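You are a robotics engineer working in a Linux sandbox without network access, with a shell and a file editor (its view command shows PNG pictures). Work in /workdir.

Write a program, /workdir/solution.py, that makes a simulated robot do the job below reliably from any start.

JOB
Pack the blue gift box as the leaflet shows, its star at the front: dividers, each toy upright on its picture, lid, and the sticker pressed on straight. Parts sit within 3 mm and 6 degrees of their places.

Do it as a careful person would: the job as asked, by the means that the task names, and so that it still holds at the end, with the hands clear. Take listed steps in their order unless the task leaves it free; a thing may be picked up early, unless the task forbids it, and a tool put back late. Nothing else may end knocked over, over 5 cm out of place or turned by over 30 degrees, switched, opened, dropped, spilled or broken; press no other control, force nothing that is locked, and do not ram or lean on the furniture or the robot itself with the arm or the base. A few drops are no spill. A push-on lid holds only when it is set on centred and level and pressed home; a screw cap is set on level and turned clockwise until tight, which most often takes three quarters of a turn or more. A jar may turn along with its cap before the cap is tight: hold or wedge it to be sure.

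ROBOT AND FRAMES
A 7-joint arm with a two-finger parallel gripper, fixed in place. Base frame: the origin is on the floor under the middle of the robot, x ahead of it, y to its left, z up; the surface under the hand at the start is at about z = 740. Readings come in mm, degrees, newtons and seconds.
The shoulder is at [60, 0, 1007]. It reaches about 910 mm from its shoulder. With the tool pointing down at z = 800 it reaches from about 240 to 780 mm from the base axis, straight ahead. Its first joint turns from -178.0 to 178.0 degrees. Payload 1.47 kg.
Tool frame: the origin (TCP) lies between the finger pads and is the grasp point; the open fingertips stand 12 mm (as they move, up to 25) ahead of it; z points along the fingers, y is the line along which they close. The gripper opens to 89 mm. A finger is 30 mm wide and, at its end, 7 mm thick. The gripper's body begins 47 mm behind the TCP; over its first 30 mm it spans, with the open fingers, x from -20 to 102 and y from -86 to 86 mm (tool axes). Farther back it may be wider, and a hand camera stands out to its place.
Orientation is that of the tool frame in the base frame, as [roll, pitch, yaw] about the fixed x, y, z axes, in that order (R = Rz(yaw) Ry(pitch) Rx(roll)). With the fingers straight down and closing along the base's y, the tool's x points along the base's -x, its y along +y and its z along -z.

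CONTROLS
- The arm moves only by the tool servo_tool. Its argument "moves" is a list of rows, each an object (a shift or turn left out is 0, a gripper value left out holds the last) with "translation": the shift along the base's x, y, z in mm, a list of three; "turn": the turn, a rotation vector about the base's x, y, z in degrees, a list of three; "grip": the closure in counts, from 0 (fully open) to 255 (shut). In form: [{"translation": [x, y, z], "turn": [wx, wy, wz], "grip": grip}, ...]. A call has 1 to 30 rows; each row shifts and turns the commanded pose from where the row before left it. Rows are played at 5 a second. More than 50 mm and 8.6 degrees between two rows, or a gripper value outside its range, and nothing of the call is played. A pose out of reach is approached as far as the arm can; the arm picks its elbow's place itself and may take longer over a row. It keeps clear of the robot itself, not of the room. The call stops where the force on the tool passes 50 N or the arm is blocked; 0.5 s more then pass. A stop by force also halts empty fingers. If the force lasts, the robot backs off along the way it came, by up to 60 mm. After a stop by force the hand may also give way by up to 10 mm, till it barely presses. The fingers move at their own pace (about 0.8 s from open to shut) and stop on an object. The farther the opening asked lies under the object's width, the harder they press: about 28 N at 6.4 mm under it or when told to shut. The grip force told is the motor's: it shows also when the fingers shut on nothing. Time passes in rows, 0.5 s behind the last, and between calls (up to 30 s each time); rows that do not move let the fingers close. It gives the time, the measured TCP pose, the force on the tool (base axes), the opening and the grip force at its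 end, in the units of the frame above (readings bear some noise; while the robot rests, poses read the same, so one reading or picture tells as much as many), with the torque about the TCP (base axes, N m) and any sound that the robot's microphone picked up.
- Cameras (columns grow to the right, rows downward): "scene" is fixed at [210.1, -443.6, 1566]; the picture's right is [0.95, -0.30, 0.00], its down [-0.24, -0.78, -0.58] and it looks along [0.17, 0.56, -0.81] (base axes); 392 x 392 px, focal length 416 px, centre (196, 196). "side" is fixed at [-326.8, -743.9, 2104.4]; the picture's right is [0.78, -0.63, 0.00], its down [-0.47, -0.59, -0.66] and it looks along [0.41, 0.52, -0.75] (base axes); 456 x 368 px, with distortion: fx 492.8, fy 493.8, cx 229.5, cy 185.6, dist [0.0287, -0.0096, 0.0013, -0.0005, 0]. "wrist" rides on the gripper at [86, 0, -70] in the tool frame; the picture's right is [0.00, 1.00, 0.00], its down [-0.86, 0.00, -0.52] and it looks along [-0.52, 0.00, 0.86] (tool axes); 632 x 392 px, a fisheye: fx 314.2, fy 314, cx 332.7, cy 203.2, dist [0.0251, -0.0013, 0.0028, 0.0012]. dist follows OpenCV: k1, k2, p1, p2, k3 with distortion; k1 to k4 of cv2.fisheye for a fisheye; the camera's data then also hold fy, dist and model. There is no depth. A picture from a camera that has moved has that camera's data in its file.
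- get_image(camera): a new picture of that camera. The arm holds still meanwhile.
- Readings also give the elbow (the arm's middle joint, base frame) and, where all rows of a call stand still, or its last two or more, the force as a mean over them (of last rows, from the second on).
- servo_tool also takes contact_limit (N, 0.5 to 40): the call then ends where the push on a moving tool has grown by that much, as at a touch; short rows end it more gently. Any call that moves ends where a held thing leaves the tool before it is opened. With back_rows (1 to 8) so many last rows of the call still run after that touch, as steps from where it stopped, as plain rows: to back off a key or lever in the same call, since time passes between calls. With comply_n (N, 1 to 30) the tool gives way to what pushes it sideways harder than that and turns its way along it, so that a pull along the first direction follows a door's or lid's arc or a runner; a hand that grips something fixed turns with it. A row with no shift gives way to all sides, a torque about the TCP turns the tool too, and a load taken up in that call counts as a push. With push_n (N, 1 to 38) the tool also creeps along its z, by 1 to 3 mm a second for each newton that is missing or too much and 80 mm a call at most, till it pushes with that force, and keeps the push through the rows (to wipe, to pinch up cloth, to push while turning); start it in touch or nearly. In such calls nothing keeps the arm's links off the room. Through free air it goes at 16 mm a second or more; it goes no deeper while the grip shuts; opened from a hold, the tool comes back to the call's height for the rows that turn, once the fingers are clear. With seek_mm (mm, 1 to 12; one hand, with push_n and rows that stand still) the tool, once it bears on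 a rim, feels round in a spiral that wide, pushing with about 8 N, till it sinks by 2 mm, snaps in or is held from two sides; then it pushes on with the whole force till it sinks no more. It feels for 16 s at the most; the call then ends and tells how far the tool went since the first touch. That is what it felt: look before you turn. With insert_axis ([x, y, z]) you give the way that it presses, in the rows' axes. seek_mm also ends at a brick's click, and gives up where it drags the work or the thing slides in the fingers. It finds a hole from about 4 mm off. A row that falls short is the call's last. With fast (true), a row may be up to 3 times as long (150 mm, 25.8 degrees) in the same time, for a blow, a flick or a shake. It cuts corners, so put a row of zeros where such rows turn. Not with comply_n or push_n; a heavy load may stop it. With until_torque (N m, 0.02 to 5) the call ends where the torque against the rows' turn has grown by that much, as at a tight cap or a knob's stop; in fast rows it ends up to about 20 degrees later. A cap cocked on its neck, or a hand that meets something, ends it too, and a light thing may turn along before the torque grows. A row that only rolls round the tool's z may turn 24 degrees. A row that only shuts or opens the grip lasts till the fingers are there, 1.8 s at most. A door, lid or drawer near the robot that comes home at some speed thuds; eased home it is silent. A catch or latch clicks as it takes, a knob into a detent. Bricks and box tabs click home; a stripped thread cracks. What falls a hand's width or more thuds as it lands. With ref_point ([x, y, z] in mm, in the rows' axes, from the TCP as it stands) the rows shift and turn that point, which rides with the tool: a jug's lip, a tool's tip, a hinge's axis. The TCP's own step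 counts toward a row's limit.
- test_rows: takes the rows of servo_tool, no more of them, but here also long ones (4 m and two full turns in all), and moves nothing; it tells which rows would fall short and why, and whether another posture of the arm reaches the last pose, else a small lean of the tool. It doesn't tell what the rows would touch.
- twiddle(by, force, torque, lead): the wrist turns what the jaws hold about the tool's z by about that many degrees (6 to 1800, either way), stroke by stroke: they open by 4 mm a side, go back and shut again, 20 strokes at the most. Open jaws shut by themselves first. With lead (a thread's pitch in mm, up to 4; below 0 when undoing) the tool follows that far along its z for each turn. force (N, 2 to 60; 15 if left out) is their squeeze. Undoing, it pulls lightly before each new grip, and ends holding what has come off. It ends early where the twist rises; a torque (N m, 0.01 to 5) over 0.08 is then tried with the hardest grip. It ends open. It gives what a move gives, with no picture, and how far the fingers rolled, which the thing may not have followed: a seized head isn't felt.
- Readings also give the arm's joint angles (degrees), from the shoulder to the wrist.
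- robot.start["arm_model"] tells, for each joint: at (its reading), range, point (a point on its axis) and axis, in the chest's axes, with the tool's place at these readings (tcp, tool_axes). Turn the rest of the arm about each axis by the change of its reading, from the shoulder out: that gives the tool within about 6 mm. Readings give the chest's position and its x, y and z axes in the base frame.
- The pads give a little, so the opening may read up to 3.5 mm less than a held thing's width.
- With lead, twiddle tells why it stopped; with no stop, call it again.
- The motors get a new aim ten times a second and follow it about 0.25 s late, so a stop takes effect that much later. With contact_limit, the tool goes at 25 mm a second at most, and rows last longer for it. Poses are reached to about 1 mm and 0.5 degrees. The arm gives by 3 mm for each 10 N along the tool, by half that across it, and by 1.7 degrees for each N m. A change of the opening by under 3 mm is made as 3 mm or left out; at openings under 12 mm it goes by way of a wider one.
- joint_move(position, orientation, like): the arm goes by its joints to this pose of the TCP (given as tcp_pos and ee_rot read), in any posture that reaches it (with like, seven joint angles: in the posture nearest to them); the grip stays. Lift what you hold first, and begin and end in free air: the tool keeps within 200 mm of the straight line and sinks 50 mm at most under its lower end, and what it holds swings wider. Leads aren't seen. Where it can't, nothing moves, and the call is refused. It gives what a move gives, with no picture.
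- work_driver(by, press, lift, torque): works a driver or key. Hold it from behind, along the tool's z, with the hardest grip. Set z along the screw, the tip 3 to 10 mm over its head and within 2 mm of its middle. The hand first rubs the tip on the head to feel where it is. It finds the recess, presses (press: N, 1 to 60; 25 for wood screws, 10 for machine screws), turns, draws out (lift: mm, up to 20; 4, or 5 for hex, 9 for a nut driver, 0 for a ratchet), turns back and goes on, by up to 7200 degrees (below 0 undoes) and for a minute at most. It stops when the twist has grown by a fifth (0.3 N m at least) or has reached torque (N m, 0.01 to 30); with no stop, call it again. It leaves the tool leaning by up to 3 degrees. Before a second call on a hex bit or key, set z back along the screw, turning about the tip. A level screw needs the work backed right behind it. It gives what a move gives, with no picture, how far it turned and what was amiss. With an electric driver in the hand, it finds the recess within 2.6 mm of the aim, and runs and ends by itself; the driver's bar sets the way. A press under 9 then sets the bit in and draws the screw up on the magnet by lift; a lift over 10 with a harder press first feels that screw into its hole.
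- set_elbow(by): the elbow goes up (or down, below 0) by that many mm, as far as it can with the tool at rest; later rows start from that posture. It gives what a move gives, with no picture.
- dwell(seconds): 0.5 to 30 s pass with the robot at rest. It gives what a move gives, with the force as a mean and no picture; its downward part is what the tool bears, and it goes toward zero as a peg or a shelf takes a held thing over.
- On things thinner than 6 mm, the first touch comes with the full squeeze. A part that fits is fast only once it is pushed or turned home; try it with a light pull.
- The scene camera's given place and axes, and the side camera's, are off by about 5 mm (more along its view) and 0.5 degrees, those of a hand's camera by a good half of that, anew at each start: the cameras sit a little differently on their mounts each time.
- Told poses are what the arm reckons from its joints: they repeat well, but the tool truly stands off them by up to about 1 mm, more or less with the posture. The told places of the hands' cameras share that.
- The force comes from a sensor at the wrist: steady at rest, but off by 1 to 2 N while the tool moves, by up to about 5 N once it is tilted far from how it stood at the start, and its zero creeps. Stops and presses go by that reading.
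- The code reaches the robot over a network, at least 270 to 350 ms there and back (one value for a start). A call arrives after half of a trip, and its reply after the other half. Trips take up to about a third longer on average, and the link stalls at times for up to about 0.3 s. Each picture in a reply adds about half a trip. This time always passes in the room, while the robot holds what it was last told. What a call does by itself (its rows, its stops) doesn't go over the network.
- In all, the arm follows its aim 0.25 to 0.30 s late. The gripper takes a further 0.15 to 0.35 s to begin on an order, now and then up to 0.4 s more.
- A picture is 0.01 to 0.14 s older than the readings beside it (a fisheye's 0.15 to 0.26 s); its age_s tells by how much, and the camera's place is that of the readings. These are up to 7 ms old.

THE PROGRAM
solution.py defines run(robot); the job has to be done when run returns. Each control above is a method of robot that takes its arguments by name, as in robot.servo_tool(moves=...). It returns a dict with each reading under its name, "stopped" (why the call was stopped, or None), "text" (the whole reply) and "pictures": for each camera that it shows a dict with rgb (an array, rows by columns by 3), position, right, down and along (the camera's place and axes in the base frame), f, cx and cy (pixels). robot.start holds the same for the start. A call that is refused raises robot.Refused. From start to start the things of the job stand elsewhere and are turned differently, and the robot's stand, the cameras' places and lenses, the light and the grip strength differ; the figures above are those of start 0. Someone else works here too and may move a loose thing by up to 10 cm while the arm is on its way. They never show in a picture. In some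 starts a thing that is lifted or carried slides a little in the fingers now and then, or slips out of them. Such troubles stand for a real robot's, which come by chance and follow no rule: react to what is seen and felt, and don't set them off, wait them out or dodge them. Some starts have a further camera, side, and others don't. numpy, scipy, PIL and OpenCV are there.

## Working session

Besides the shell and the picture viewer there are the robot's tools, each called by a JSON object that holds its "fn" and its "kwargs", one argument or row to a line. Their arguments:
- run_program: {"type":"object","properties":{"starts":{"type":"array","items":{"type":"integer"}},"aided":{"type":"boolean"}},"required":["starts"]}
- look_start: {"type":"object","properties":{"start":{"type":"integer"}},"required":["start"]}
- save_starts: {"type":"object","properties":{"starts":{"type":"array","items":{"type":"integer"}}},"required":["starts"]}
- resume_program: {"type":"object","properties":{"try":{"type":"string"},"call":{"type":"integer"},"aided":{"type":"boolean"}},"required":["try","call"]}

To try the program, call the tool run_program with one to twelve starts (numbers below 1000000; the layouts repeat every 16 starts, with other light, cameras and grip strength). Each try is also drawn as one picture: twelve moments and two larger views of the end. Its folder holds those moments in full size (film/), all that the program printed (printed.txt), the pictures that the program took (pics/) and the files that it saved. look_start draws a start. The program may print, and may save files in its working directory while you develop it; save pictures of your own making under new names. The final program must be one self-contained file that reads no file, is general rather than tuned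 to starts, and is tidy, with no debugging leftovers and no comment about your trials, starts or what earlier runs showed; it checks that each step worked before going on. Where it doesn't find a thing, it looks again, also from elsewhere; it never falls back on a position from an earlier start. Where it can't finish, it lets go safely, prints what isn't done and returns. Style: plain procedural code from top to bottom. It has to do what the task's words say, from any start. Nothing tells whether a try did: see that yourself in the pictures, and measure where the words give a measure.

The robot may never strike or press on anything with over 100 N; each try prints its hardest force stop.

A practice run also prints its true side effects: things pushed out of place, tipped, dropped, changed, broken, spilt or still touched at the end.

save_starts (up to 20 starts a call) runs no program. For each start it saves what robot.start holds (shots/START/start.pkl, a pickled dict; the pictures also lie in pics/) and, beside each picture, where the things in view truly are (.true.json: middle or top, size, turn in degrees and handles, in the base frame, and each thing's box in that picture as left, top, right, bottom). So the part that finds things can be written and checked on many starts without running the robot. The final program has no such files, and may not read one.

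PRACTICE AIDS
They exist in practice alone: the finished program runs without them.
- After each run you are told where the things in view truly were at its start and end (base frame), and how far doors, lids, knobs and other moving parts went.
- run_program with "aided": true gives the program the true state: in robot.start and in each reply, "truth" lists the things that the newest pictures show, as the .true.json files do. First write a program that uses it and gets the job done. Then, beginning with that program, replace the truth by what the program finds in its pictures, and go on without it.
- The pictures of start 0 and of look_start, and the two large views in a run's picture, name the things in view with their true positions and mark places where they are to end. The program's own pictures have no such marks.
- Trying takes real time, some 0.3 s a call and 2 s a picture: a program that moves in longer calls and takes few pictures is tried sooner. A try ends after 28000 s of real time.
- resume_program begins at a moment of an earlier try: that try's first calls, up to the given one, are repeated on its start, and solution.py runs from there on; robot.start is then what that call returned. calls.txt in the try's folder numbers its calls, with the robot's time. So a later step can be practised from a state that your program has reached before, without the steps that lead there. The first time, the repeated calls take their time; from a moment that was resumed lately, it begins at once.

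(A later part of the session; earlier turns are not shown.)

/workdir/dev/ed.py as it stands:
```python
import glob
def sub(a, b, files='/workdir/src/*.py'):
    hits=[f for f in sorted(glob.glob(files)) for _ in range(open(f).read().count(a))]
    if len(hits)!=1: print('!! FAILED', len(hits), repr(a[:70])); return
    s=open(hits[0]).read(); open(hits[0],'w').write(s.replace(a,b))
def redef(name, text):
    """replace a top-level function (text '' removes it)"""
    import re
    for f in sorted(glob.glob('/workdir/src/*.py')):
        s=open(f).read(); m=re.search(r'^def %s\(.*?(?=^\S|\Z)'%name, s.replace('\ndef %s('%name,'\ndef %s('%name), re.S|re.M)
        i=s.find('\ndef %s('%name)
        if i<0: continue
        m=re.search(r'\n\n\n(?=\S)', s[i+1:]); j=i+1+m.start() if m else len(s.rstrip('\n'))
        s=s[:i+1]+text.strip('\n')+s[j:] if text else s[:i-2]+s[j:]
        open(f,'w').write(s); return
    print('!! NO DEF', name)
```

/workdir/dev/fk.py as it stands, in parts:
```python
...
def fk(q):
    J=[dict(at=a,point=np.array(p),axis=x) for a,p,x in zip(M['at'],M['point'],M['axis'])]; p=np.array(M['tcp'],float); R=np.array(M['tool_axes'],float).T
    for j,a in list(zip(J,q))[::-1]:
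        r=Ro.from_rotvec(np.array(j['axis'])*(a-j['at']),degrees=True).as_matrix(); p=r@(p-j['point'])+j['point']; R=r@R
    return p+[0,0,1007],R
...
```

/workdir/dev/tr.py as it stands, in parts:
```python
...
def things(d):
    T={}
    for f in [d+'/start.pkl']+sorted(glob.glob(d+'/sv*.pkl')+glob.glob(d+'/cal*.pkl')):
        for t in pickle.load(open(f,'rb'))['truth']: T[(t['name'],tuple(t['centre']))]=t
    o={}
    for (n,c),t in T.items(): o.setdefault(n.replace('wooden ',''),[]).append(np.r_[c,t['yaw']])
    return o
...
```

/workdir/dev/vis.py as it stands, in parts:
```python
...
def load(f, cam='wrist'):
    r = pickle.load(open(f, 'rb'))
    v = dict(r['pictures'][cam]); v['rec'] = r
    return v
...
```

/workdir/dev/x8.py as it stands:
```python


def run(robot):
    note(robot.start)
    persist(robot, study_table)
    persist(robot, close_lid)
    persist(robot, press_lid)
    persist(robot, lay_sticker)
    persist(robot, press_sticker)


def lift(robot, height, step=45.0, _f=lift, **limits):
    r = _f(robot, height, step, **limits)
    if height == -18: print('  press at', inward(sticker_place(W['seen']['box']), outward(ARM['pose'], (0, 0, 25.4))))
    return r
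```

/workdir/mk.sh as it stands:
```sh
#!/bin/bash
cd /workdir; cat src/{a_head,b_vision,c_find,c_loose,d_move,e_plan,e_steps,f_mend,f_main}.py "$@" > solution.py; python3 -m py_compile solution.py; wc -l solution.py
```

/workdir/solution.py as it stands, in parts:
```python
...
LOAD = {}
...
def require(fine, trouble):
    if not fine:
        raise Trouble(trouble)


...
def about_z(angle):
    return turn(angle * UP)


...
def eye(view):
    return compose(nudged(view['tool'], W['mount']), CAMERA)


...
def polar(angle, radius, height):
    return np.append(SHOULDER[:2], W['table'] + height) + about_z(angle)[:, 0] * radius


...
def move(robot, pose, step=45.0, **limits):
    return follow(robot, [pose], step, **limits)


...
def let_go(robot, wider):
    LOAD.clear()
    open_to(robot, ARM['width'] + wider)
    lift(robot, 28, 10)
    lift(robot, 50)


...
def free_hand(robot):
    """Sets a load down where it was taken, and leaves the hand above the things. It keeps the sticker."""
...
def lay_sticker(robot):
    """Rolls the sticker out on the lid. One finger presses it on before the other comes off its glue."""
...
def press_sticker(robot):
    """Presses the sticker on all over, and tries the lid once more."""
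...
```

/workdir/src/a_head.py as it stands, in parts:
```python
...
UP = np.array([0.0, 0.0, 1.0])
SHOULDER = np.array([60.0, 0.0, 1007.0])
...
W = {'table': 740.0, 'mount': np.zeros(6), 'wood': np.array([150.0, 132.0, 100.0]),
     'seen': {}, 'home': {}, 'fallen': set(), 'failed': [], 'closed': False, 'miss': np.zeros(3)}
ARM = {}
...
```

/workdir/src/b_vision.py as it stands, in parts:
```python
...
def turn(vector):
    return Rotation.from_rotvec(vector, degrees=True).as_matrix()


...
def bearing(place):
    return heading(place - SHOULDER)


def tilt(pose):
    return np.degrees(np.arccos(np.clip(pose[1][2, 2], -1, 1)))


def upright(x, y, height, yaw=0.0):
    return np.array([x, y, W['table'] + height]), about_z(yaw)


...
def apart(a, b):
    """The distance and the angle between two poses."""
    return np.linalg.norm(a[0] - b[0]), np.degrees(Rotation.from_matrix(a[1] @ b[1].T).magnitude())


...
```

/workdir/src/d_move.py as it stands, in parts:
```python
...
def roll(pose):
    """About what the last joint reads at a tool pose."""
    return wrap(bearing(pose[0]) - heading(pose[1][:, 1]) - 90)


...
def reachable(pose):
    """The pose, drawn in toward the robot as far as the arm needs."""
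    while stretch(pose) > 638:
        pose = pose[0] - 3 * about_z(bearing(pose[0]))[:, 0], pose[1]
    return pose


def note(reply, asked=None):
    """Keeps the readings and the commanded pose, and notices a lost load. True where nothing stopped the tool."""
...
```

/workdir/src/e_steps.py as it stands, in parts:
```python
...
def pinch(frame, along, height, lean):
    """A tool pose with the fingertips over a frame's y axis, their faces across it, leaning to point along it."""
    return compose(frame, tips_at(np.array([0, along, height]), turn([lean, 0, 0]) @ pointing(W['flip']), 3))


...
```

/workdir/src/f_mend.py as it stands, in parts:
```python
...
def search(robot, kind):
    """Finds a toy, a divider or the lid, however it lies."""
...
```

```bash
cd /workdir; python3 - <<'E'
import glob,re
seen={}
for f in sorted(glob.glob('runs/*/log.txt')):
    if int(f[5:8])<55: continue
    L=[l for l in open(f).read().split('\n') if ' q [' in l and l.startswith(' #')]
    for i,l in enumerate(L):
        if 'swing<peel' in l:
            st=int(f.split('start')[1].split('/')[0])
            q=lambda x:x[x.index(' q [')+3:].split(']')[0]+']'
            seen[st]=(st%16,st,q(L[i-1]),q(l),l.split()[2][:5],re.search(r'\[[^\]]*\]',l).group(0))
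for v in sorted(seen.values()): print(*v)
E
```

```text
0 288 [-81, 8, 73, 145, 27, -11, 56] [-17, 1, 4, 116, 1, 52, 82] swing [565.3, -111.0, 979.2]
1 289 [8, -24, -30, 160, 61, 14, -5] [-21, -20, 0, 137, 7, 55, 49] swing [435.2, -126.3, 979.4]
2 290 [68, 16, -22, 120, -62, 17, 0] [46, 17, 1, 94, -6, 59, -54] swing [474.1, 428.4, 979.8]
3 291 [31, 20, 13, 122, 22, -4, 62] [40, 22, 0, 87, 0, 59, 84] swing [531.3, 414.9, 979.1]
4 292 [90, 11, -56, 137, -55, -12, -32] [65, 5, -21, 111, 1, 53, -86] move< [446.8, 374.1, 979.5]
5 293 [39, -24, -39, 166, 30, -9, 42] [-2, -19, 0, 137, 3, 52, 71] swing [466.1, -9.7, 979.7]
6 294 [45, 4, -46, 147, -17, -12, -72] [19, 1, -16, 116, 0, 52, -89] swing [575.7, 27.4, 980.2]
7 295 [57, -12, -55, 157, 25, -13, 56] [-4, -9, 0, 127, 1, 51, 81] swing [520.6, -24.7, 980.5]
8 296 [-99, -12, 84, 146, -60, -16, -27] [-33, -4, 30, 121, 1, 51, -86] move< [549.5, -22.5, 979.2]
9 297 [-8, -8, -10, 146, 81, 16, -12] [-21, -8, 0, 126, 6, 53, 57] swing [494.2, -150.5, 979.6]
10 282 [65, 25, -28, 114, -27, 2, 137] [46, 29, -6, 77, 0, 63, 107] swing [554.8, 428.9, 979.8]
10 298 [65, 25, -28, 114, -30, 2, 139] [46, 29, -6, 77, 0, 63, 107] swing [555.7, 428.0, 980.9]
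11 283 [-19, 13, 65, 135, 71, -13, 14] [1, 5, 32, 112, -2, 53, 85] move< [501.9, 296.1, 979.8]
11 299 [-19, 8, 56, 144, 18, -11, 65] [34, 4, -1, 112, 1, 53, 83] swing [501.0, 296.9, 979.6]
12 284 [-10, -2, 2, 141, -82, 15, 11] [-3, -3, -1, 121, -5, 52, -60] swing [543.2, -56.4, 979.3]
12 300 [-10, -2, 2, 141, -82, 16, 11] [-4, -3, 0, 120, -5, 53, -59] swing [544.9, -56.7, 980.1]
13 285 [13, 15, 29, 124, 63, 6, 8] [35, 15, 3, 97, 3, 57, 66] swing [518.5, 372.2, 979.4]
13 301 [13, 15, 30, 123, 65, 6, 6] [34, 15, 3, 97, 3, 57, 66] swing [517.6, 373.7, 980.2]
13 1005 [-17, 47, 77, 105, 109, -31, -59] [27, 67, 77, 24, 112, -92, -97] move< [517.5, 371.9, 972.9]
14 286 [67, 17, -32, 123, -55, 2, -17] [39, 18, 0, 94, -3, 58, -70] swing [524.7, 383.9, 979.8]
14 302 [65, 17, -31, 123, -57, 2, -17] [41, 17, -1, 94, -3, 58, -70] swing [524.8, 382.3, 979.7]
15 287 [-23, -12, 21, 149, -74, 19, 12] [-2, -11, 1, 129, -6, 53, -51] swing [500.4, -31.9, 980.3]
```

```bash
cd /workdir/dev; cat > fk2.py <<'E'
from fk import *
np.set_printoptions(precision=0,suppress=True,linewidth=200)
C=[('R1005',[-17,47,77,105,109,-31,-59],[35,15,3,97,3,57,66]),('R283',[-19,13,65,135,71,-13,14],[34,4,-1,112,1,53,83]),('R292',[90,11,-56,137,-55,-12,-32],[44,4,0,112,0,53,-86]),('R296',[-99,-12,84,146,-60,-16,-27],[-3,-4,0,121,1,51,-86]),
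('ok288',[-81,8,73,145,27,-11,56],[-17,1,4,116,1,52,82]),('ok299',[-19,8,56,144,18,-11,65],[34,4,-1,112,1,53,83]),('ok294',[45,4,-46,147,-17,-12,-72],[19,1,-16,116,0,52,-89]),('ok285',[13,15,29,124,63,6,8],[35,15,3,97,3,57,66]),('ok284',[-10,-2,2,141,-82,15,11],[-3,-3,-1,121,-5,52,-60]),('ok295',[57,-12,-55,157,25,-13,56],[-4,-9,0,127,1,51,81]),('ok287',[-23,-12,21,149,-74,19,12],[-2,-11,1,129,-6,53,-51])]
for n,a,b in C:
    P=[fk(np.add(a,np.subtract(b,a)*s)) for s in np.linspace(0,1,21)]
    T=np.array([p for p,R in P]); d=T[-1]-T[0]; u=d/np.linalg.norm(d); s=np.clip((T-T[0])@u,0,np.linalg.norm(d))
    dev=np.linalg.norm(T-T[0]-s[:,None]*u,axis=1)
    print(n,'dev',dev.max().round(),'sink',(T[:,2].min()-min(T[0,2],T[-1,2])).round(),'mid',T[10]-T[0],'tilt',np.array([np.degrees(np.arccos(-R[2,2])) for p,R in P[::4]]))
E
python3 fk2.py
```

```text
R1005 dev 130.0 sink 0.0 mid [ 41. 117.  64.] tilt [42. 54. 58. 50. 32. 12.]
R283 dev 80.0 sink 0.0 mid [-1. 75. 42.] tilt [43. 43. 40. 32. 22. 11.]
R292 dev 66.0 sink 0.0 mid [ 59. -23.  34.] tilt [43. 41. 36. 29. 20. 11.]
R296 dev 77.0 sink 0.0 mid [ 37. -62.  91.] tilt [42. 45. 43. 35. 24. 12.]
ok288 dev 33.0 sink -1.0 mid [20. 25. 13.] tilt [42. 36. 30. 24. 17. 11.]
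ok299 dev 26.0 sink 0.0 mid [ 7. 23. 20.] tilt [42. 36. 30. 23. 17. 11.]
ok294 dev 27.0 sink 0.0 mid [ 19. -17.  26.] tilt [42. 36. 30. 24. 17. 11.]
ok285 dev 56.0 sink 0.0 mid [-13.  57.  54.] tilt [42. 41. 38. 31. 21. 12.]
ok284 dev 55.0 sink 0.0 mid [ 17. -44.  54.] tilt [41. 41. 37. 30. 21. 11.]
ok295 dev 36.0 sink 0.0 mid [24. 18. 46.] tilt [42. 38. 33. 27. 19. 11.]
ok287 dev 44.0 sink 0.0 mid [ 12. -35.  47.] tilt [43. 41. 37. 29. 20. 10.]
```

```bash
cd /workdir; cat > dev/pr3.py <<'E'


def run(robot):
    note(robot.start)
    print(robot.start['joint angles'], robot.start['tcp_pos'], robot.start['ee_rot'], robot.start['elbow'])
    W['seen']['box'] = upright(287, 547, 0, 44); W['closed'] = True
    st = upright(541.4, 409.2, 75.5, -30.4); W['flip'] = 180
    for h in (140, 170, 200, 230, 260, 290, 320, 350):
        stop = reachable(pinch(st, -40, h, 10))
        like = [bearing(stop[0]), 10, 0, 115, 0, 60, roll(stop)]
        angles = Rotation.from_matrix(stop[1]).as_euler('xyz', degrees=True)
        try:
            r = robot.joint_move(position=stop[0].tolist(), orientation=angles.tolist(), like=[float(angle) for angle in like])
            print(h, apart(stop, ARM['pose']), r['joint angles'], r['tcp_pos'], r['time_s']); break
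        except robot.Refused as e:
            print(h, apart(stop, ARM['pose']), e)
E
./mk.sh dev/pr3.py dev/dbg.py
```

```text
2037 solution.py
```

{"fn": "resume_program", "kwargs": {
  "try": "074_start1005",
  "call": 452,
  "aided": true
}}

```text
start 1005: the program ran to its end; ended at 866 s after 8 calls; force stops 0; side effects: tb label is still touched; picture: runs/077_start1005/film.png
truly, at the start (base frame, mm): toy gift box middle [286.0, 537.0, 771.0], turned 44.0 degrees; long divider middle [33.0, 543.0, 763.0], turned -43.0 degrees; short divider middle [10.0, 518.0, 763.0], turned -43.0 degrees; long divider middle [79.0, 593.0, 763.0], turned -43.0 degrees; short divider middle [56.0, 568.0, 763.0], turned -43.0 degrees; wooden skittle middle [358.0, 306.0, 766.0], turned -52.0 degrees; wooden tree middle [538.0, 307.0, 766.0], turned -19.0 degrees; wooden rocket middle [269.0, 336.0, 766.0], turned -1.0 degrees; wooden bell middle [470.0, 278.0, 766.0], turned -95.0 degrees; wooden lighthouse middle [222.0, 635.0, 766.0], turned 43.0 degrees; wooden toadstool middle [299.0, 216.0, 766.0], turned -40.0 degrees; wooden drum middle [95.0, 436.0, 763.0], turned -35.0 degrees; wooden cupcake middle [473.0, 182.0, 766.0], turned 99.0 degrees; wooden tower middle [383.0, 450.0, 766.0], turned -86.0 degrees; ribboned lid middle [111.0, 735.0, 762.0], turned -43.0 degrees; gift sticker middle [540.0, 411.0, 816.0], turned -30.0 degrees
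truly, at the end (base frame, mm): toy gift box middle [287.0, 547.0, 771.0], turned 44.0 degrees; ribboned lid middle [287.0, 547.0, 806.0], turned -136.0 degrees; gift sticker middle [533.0, 402.0, 872.0], turned -30.0 degrees; label feeder middle [568.0, 458.0, 777.0], turned -30.0 degrees; leaflet middle [347.0, 789.0, 873.0], turned -44.0 degrees
[-16.5, 45.2, 75.6, 105.4, 112.3, -29.6, -60.9] [517.2, 379.9, 902.8] [-138.0, 0.0, -30.2] [283.1, -12.9, 1204.1]
140 (np.float64(77.60750566518387), np.float64(32.000608662852436)) it found no way there; nothing moved
170 (np.float64(107.45866390754483), np.float64(32.000608662852436)) it found no way there; nothing moved
200 (np.float64(137.37468457477095), np.float64(32.000608662852436)) it found no way there; nothing moved
230 (np.float64(167.32078016564753), np.float64(32.000608662852436)) it found no way there; nothing moved
260 (np.float64(197.28325572248667), np.float64(32.000608662852436)) it found no way there; nothing moved
290 (np.float64(227.25563249716652), np.float64(32.000608662852436)) it found no way there; nothing moved
320 (np.float64(257.2344495103841), np.float64(32.000608662852436)) it found no way there; nothing moved
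350 (np.float64(287.21769013786997), np.float64(32.000608662852436)) it found no way there; nothing moved
cpu 0 pics 0
```

```bash
cd /workdir; cat > dev/pr4.py <<'E'


def tool_at(model, joints):
    place, axes = np.array(model['tcp'], float), np.array(model['tool_axes'], float).T
    for angle, at, point, axis in reversed(list(zip(joints, model['at'], model['point'], model['axis']))):
        spin = turn(np.multiply(axis, angle - at))
        place, axes = spin @ (place - point) + point, spin @ axes
    return place + SHOULDER[2] * UP, axes


def run(robot):
    note(robot.start)
    print(robot.start['joint angles'], robot.start['tcp_pos'], robot.start['ee_rot'], robot.start['elbow'], list(robot.start))
    W['seen']['box'] = upright(287, 547, 0, 44); W['closed'] = True
    st = upright(541.4, 409.2, 75.5, -30.4); W['flip'] = 180
    end = pinch(st, -40, 140, 10); p0 = ARM['pose'][0]
    q0 = np.array(robot.start['joint angles']); q1 = np.array([bearing(end[0]), 10, 0, 115, 0, 60, roll(end)])
    model = robot.start.get('arm_model') or MODEL
    for s in (0.2, 0.4, 0.6, 0.8, 1):
        like = q0 + s * (q1 - q0)
        stop = (p0 + s * (end[0] - p0), tool_at(model, like)[1]) if s < 1 else end
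        angles = Rotation.from_matrix(stop[1]).as_euler('xyz', degrees=True)
        try:
            r = robot.joint_move(position=stop[0].tolist(), orientation=angles.tolist(), like=[float(angle) for angle in like])
            print(s, like, r['joint angles'], r['tcp_pos'], r['time_s'], 180 - tilt(stop))
        except robot.Refused as e:
            print(s, like, e)
E
python3 - <<'E' >> /workdir/dev/pr4.py
import pickle
print('MODEL =', pickle.load(open('/workdir/shots/0/start.pkl','rb'))['arm_model'])
E
./mk.sh dev/pr4.py dev/dbg.py
```

```text
2049 solution.py
```

{"fn": "resume_program", "kwargs": {
  "try": "074_start1005",
  "call": 452,
  "aided": true
}}

```text
start 1005: the program ran to its end; ended at 872 s after 5 calls; force stops 0; side effects: tb label is still touched; picture: runs/078_start1005/film.png
truly, at the start (base frame, mm): toy gift box middle [286.0, 537.0, 771.0], turned 44.0 degrees; long divider middle [33.0, 543.0, 763.0], turned -43.0 degrees; short divider middle [10.0, 518.0, 763.0], turned -43.0 degrees; long divider middle [79.0, 593.0, 763.0], turned -43.0 degrees; short divider middle [56.0, 568.0, 763.0], turned -43.0 degrees; wooden skittle middle [358.0, 306.0, 766.0], turned -52.0 degrees; wooden tree middle [538.0, 307.0, 766.0], turned -19.0 degrees; wooden rocket middle [269.0, 336.0, 766.0], turned -1.0 degrees; wooden bell middle [470.0, 278.0, 766.0], turned -95.0 degrees; wooden lighthouse middle [222.0, 635.0, 766.0], turned 43.0 degrees; wooden toadstool middle [299.0, 216.0, 766.0], turned -40.0 degrees; wooden drum middle [95.0, 436.0, 763.0], turned -35.0 degrees; wooden cupcake middle [473.0, 182.0, 766.0], turned 99.0 degrees; wooden tower middle [383.0, 450.0, 766.0], turned -86.0 degrees;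 ribboned lid middle [111.0, 735.0, 762.0], turned -43.0 degrees; gift sticker middle [540.0, 411.0, 816.0], turned -30.0 degrees
truly, at the end (base frame, mm): toy gift box middle [287.0, 547.0, 771.0], turned 44.0 degrees; ribboned lid middle [287.0, 547.0, 806.0], turned -136.0 degrees; gift sticker middle [526.0, 376.0, 940.0], turned -30.0 degrees; label feeder middle [568.0, 458.0, 777.0], turned -30.0 degrees
[-16.5, 45.2, 75.6, 105.4, 112.3, -29.6, -60.9] [517.2, 379.9, 902.8] [-138.0, 0.0, -30.2] [283.1, -12.9, 1204.1] ['stopped', 'text', 'time_s', 'tcp_pos', 'ee_rot', 'contact_force', 'wrist_torque', 'width', 'grasp_force', 'joint angles', 'elbow', "joints allow a turn about the tool's z of", 'chest position', 'chest axes', 'truth', 'pictures', 'arm_model']
0.2 [ -5.4  38.2  60.5 107.3  89.8 -11.7 -34.9] [-14.8, 23.0, 61.1, 119.7, 103.8, -0.6, -41.8] [517.5, 378.3, 917.5] 864.8 51.51135383422081
0.4 [  5.7  31.1  45.4 109.2  67.4   6.2  -8.8] [-7.0, 14.2, 44.1, 123.0, 80.0, 21.6, -19.6] [517.6, 376.4, 933.7] 866.4 52.180076244761736
0.6 [ 16.8  24.1  30.2 111.2  44.9  24.2  17.2] [3.6, 14.1, 29.0, 114.8, 47.1, 38.6, 9.7] [517.7, 374.5, 949.0] 868.2 41.31189551127065
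0.8 [ 27.9  17.   15.1 113.1  22.5  42.1  43.3] [13.6, 19.2, 21.5, 98.0, 16.3, 57.6, 42.4] [518.4, 372.8, 964.6] 870.0 21.89826634516109
1 [ 38.9  10.    0.  115.    0.   60.   69.3] [35.7, 15.9, 2.2, 97.2, 4.0, 57.8, 66.2] [519.6, 370.9, 980.4] 871.5 10.000000000000028
cpu 0 pics 0
```

```bash
cd /workdir/dev; cat > ed_unfold.py <<'E'
from ed import sub, redef
redef('swing', '''
def usual_posture(pose):
    """About what the joints read at a tool pose with the elbow up."""
    return np.array([bearing(pose[0]), 10, 0, 115, 0, 60, roll(pose)])


def axes_at(robot, joints):
    """The tool's axes at these joint angles."""
    model = robot.start['arm_model']
    axes = np.array(model['tool_axes'], float).T
    for axis, change in zip(model['axis'][::-1], (joints - model['at'])[::-1]):
        axes = turn(np.multiply(axis, change)) @ axes
    return axes


def by_joints(robot, pose, like):
    """Goes to a pose in the posture nearest to like, or on a straight line where that is refused."""
    angles = Rotation.from_matrix(pose[1]).as_euler('xyz', degrees=True)
    try:
        clear = note(robot.joint_move(position=pose[0].tolist(), orientation=angles.tolist(), like=like.tolist()), pose)
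    except robot.Refused:
        clear = move(robot, pose)
    require(clear, 'the arm met something on its way')


def swing(robot, pose):
    """Goes by the joints, on an arc about the robot, and ends with the elbow up."""
    sweep = bearing(pose[0]) - bearing(ARM['pose'][0])
    legs = int(abs(sweep) / 75) + 1
    for leg in range(1, legs + 1):
        back = sweep * (leg / legs - 1)
        radius = np.hypot(*(pose[0] - SHOULDER)[:2]) if leg == legs else 430
        stop = polar(bearing(pose[0]) + back, radius, pose[0][2] - W['table']), about_z(back) @ pose[1]
        by_joints(robot, stop, usual_posture(stop))


def unfold(robot, pose):
    """Goes to a pose near by and, leg by leg, brings a wrist that has rolled over back to its usual posture."""
    start, joints = ARM['pose'][0], ARM['joints']
    for part in (0.2, 0.4, 0.6, 0.8):
        like = joints + part * (usual_posture(pose) - joints)
        by_joints(robot, (start + part * (pose[0] - start), axes_at(robot, like)), like)
    swing(robot, pose)
''')
sub("ARM.update(pose=pose, aim=asked if arrived else pose, width=reply['width'])",
    "ARM.update(pose=pose, aim=asked if arrived else pose, width=reply['width'], joints=np.array(reply['joint angles']))")
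sub("""    # At this lean the wrist may roll over; a move by the joints brings its usual posture back.
    swing(robot, pinch(sticker, -40, 140, 10))
""","""    unfold(robot, pinch(sticker, -40, 140, 10))
""")
sub("LOAD.update(kind='sticker', narrowest=-1, held=(42 * UP, np.eye(3)))","LOAD.update(kind='sticker', narrowest=-1, source=pinch(sticker, 20, 20, 10), held=(42 * UP, np.eye(3)))")
sub('''def free_hand(robot):
    """Sets a load down where it was taken, and leaves the hand above the things. It keeps the sticker."""
    if LOAD.get('kind') == 'sticker':
''','''def free_hand(robot, for_good):
    """Sets a load down where it was taken, and leaves the hand above the things. It keeps the sticker for a new try."""
    if LOAD.get('kind') == 'sticker' and not for_good:
''')
sub("                free_hand(robot)\n","                free_hand(robot, not left)\n")
sub("""        if LOAD:
            let_go(robot, 30)
""","")
E
python3 ed_unfold.py; cd ..; grep -n "free_hand" src/*.py dev/drop.py dev/x?.py; ./mk.sh; awk 'length>120 {print FNR": "$0}' solution.py; python3 dev/unused.py; cat > dev/pr2.py <<'E'


def run(robot):
    note(robot.start)
    W['seen']['box'] = upright(287, 547, 0, 44); W['closed'] = True
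    W['seen']['sticker'] = upright(540, 411, 75.5, -30)
    lay_sticker(robot)
    press_sticker(robot)
E
./mk.sh dev/pr2.py dev/dbg.py
```

```text
src/e_steps.py:171:def free_hand(robot, for_good):
src/f_main.py:12:                free_hand(robot, not left)
dev/x2.py:51:            except Trouble: free_hand(robot)
dev/x2.py:65:            except Trouble: free_hand(robot)
1929 solution.py
unused ['run']
dups []
sticker_edges {'_camera'}
undefined []
2052 solution.py
```

{"fn": "resume_program", "kwargs": {
  "try": "074_start1005",
  "call": 443,
  "aided": true
}}

```text
start 1005: the program ran to its end; ended at 886 s after 21 calls; force stops 0; side effects: tb label is still touched; picture: runs/079_start1005/film.png
truly, at the start (base frame, mm): toy gift box middle [286.0, 537.0, 771.0], turned 44.0 degrees; long divider middle [33.0, 543.0, 763.0], turned -43.0 degrees; short divider middle [10.0, 518.0, 763.0], turned -43.0 degrees; long divider middle [79.0, 593.0, 763.0], turned -43.0 degrees; short divider middle [56.0, 568.0, 763.0], turned -43.0 degrees; wooden skittle middle [358.0, 306.0, 766.0], turned -52.0 degrees; wooden tree middle [538.0, 307.0, 766.0], turned -19.0 degrees; wooden rocket middle [269.0, 336.0, 766.0], turned -1.0 degrees; wooden bell middle [470.0, 278.0, 766.0], turned -95.0 degrees; wooden lighthouse middle [222.0, 635.0, 766.0], turned 43.0 degrees; wooden toadstool middle [299.0, 216.0, 766.0], turned -40.0 degrees; wooden drum middle [95.0, 436.0, 763.0], turned -35.0 degrees; wooden cupcake middle [473.0, 182.0, 766.0], turned 99.0 degrees; wooden tower middle [383.0, 450.0, 766.0], turned -86.0 degrees; ribboned lid middle [111.0, 735.0, 762.0], turned -43.0 degrees; gift sticker middle [540.0, 411.0, 816.0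], turned -30.0 degrees
truly, at the end (base frame, mm): toy gift box middle [287.0, 547.0, 771.0], turned 44.0 degrees; ribboned lid middle [287.0, 547.0, 806.0], turned -136.0 degrees; gift sticker middle [352.0, 558.0, 825.0], turned 44.0 degrees; label feeder middle [568.0, 458.0, 777.0], turned -30.0 degrees; leaflet middle [347.0, 789.0, 873.0], turned -44.0 degrees; card block middle [45.0, 557.0, 747.0], turned 48.0 degrees
T 21 the box would not stay in place
GAVE UP the box would not stay in place
cpu 1 pics 4
```

```bash
cd /workdir; cut -c1-220 runs/079_start1005/log.txt | tail -18; ls runs/079_start1005/pics | tail -2
```

```text
 #8 862s move<peel_sticker<lay_sticker [520.9, 377.4, 868.9] F [-0.1, -0.3, -0.3] w 0.3 q [-14, 44, 70, 109, 104, -24, -52]
 #9 864s move<peel_sticker<lay_sticker [521.0, 376.2, 903.0] F [0.0, -0.1, -0.5] w 0.3 q [-17, 47, 77, 105, 109, -31, -59]
 #10 865s by_joints<unfold<peel_sticker [519.7, 375.3, 918.2] F [-0.6, -0.1, -0.7] w 0.3 q [-19, 26, 66, 119, 101, -3, -41]
 #11 867s by_joints<unfold<peel_sticker [520.4, 374.7, 934.0] F [0.1, -0.4, -0.4] w 0.3 q [-6, 14, 42, 122, 77, 22, -17]
 #12 868s by_joints<unfold<peel_sticker [519.6, 372.5, 949.4] F [0.1, 0.3, 0.0] w 0.3 q [1, 14, 31, 114, 44, 38, 11]
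 #13 870s by_joints<unfold<peel_sticker [519.4, 372.3, 964.1] F [-0.1, 0.0, -0.3] w 0.3 q [12, 19, 23, 97, 15, 57, 43]
 #14 872s by_joints<swing<unfold [518.6, 371.0, 980.0] F [0.1, -0.2, -0.1] w 0.3 q [35, 15, 3, 97, 3, 57, 67]
#15 p001 peel_sticker<lay_sticker 
    refit sticker None d None q 0.00 TRUE [521.0, 378.0, 941.0] -30.0 tilt 80
 #16 876s carry<travel<locate [347.1, 560.3, 980.3] F [0.0, 0.0, -0.3] w 0.3 q [44, 30, 20, 76, -1, 71, 18]
 #17 878s move<travel<locate [347.5, 560.6, 911.0] F [0.0, -0.1, -0.1] w 0.3 q [44, 33, 20, 84, -1, 61, 18]
#18 p002 locate<lay_sticker HELD gift sticker [-1.8 -0.4 41.7] tilt 80 w 0.3
    refit box [288.5 549.8 740. ] [ 0.   0.  43.8] d [3. 1. 0.] q 0.60 TRUE [287.0, 547.0, 771.0] 44.0 tilt 0
 #19 880s move<lay_sticker [348.3, 563.3, 881.1] F [-0.1, -0.2, -0.5] w 0.3 q [44, 35, 19, 85, -2, 57, 18]
 #20 885s lay_sticker [366.2, 544.9, 856.9] F [-0.2, 0.0, -0.4] w 0.3 q [42, 35, 19, 88, -1, 54, 15]
#21 p003 lead_to_place<lay_sticker HELD gift sticker [ -1.2 -13.4  34.8] tilt 46 w 0.3
    refit box None d None q 0.48 TRUE [287.0, 547.0, 771.0] 44.0 tilt 0
TROUBLE the box would not stay in place
515_wrist.json
515_wrist.png
```

```bash
cd /workdir; for f in runs/07[0-3]*/log.txt; do echo $(echo $f | cut -c6-18) $(grep -A1 "^#.*lead_to_place\|^#.* locate<lay_sticker" $f | grep -o " q [0-9.]*" | tr -d '\n'); done
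```

```text
070_start288/
070_start289/
070_start290/
070_start291/
070_start292/
070_start293/
070_start294/
070_start295/
071_start289/
072_start289/
073_start282/ q 0.99 q 0.99 q 1.00
073_start289/ q 1.00 q 0.97
073_start293/ q 1.00 q 0.98
073_start296/ q 0.95 q 0.87 q 0.89 q 0.87 q 0.89
073_start297/ q 1.00 q 0.93
073_start298/ q 1.01 q 0.99 q 1.00
073_start299/ q 0.93 q 0.91
073_start300/ q 0.98 q 0.99 q 0.99
073_start301/ q 1.00 q 0.99
073_start302/ q 0.98 q 0.97
```

```bash
cd /workdir; ./mk.sh dev/x8.py dev/dbg.py
```

```text
2059 solution.py
```

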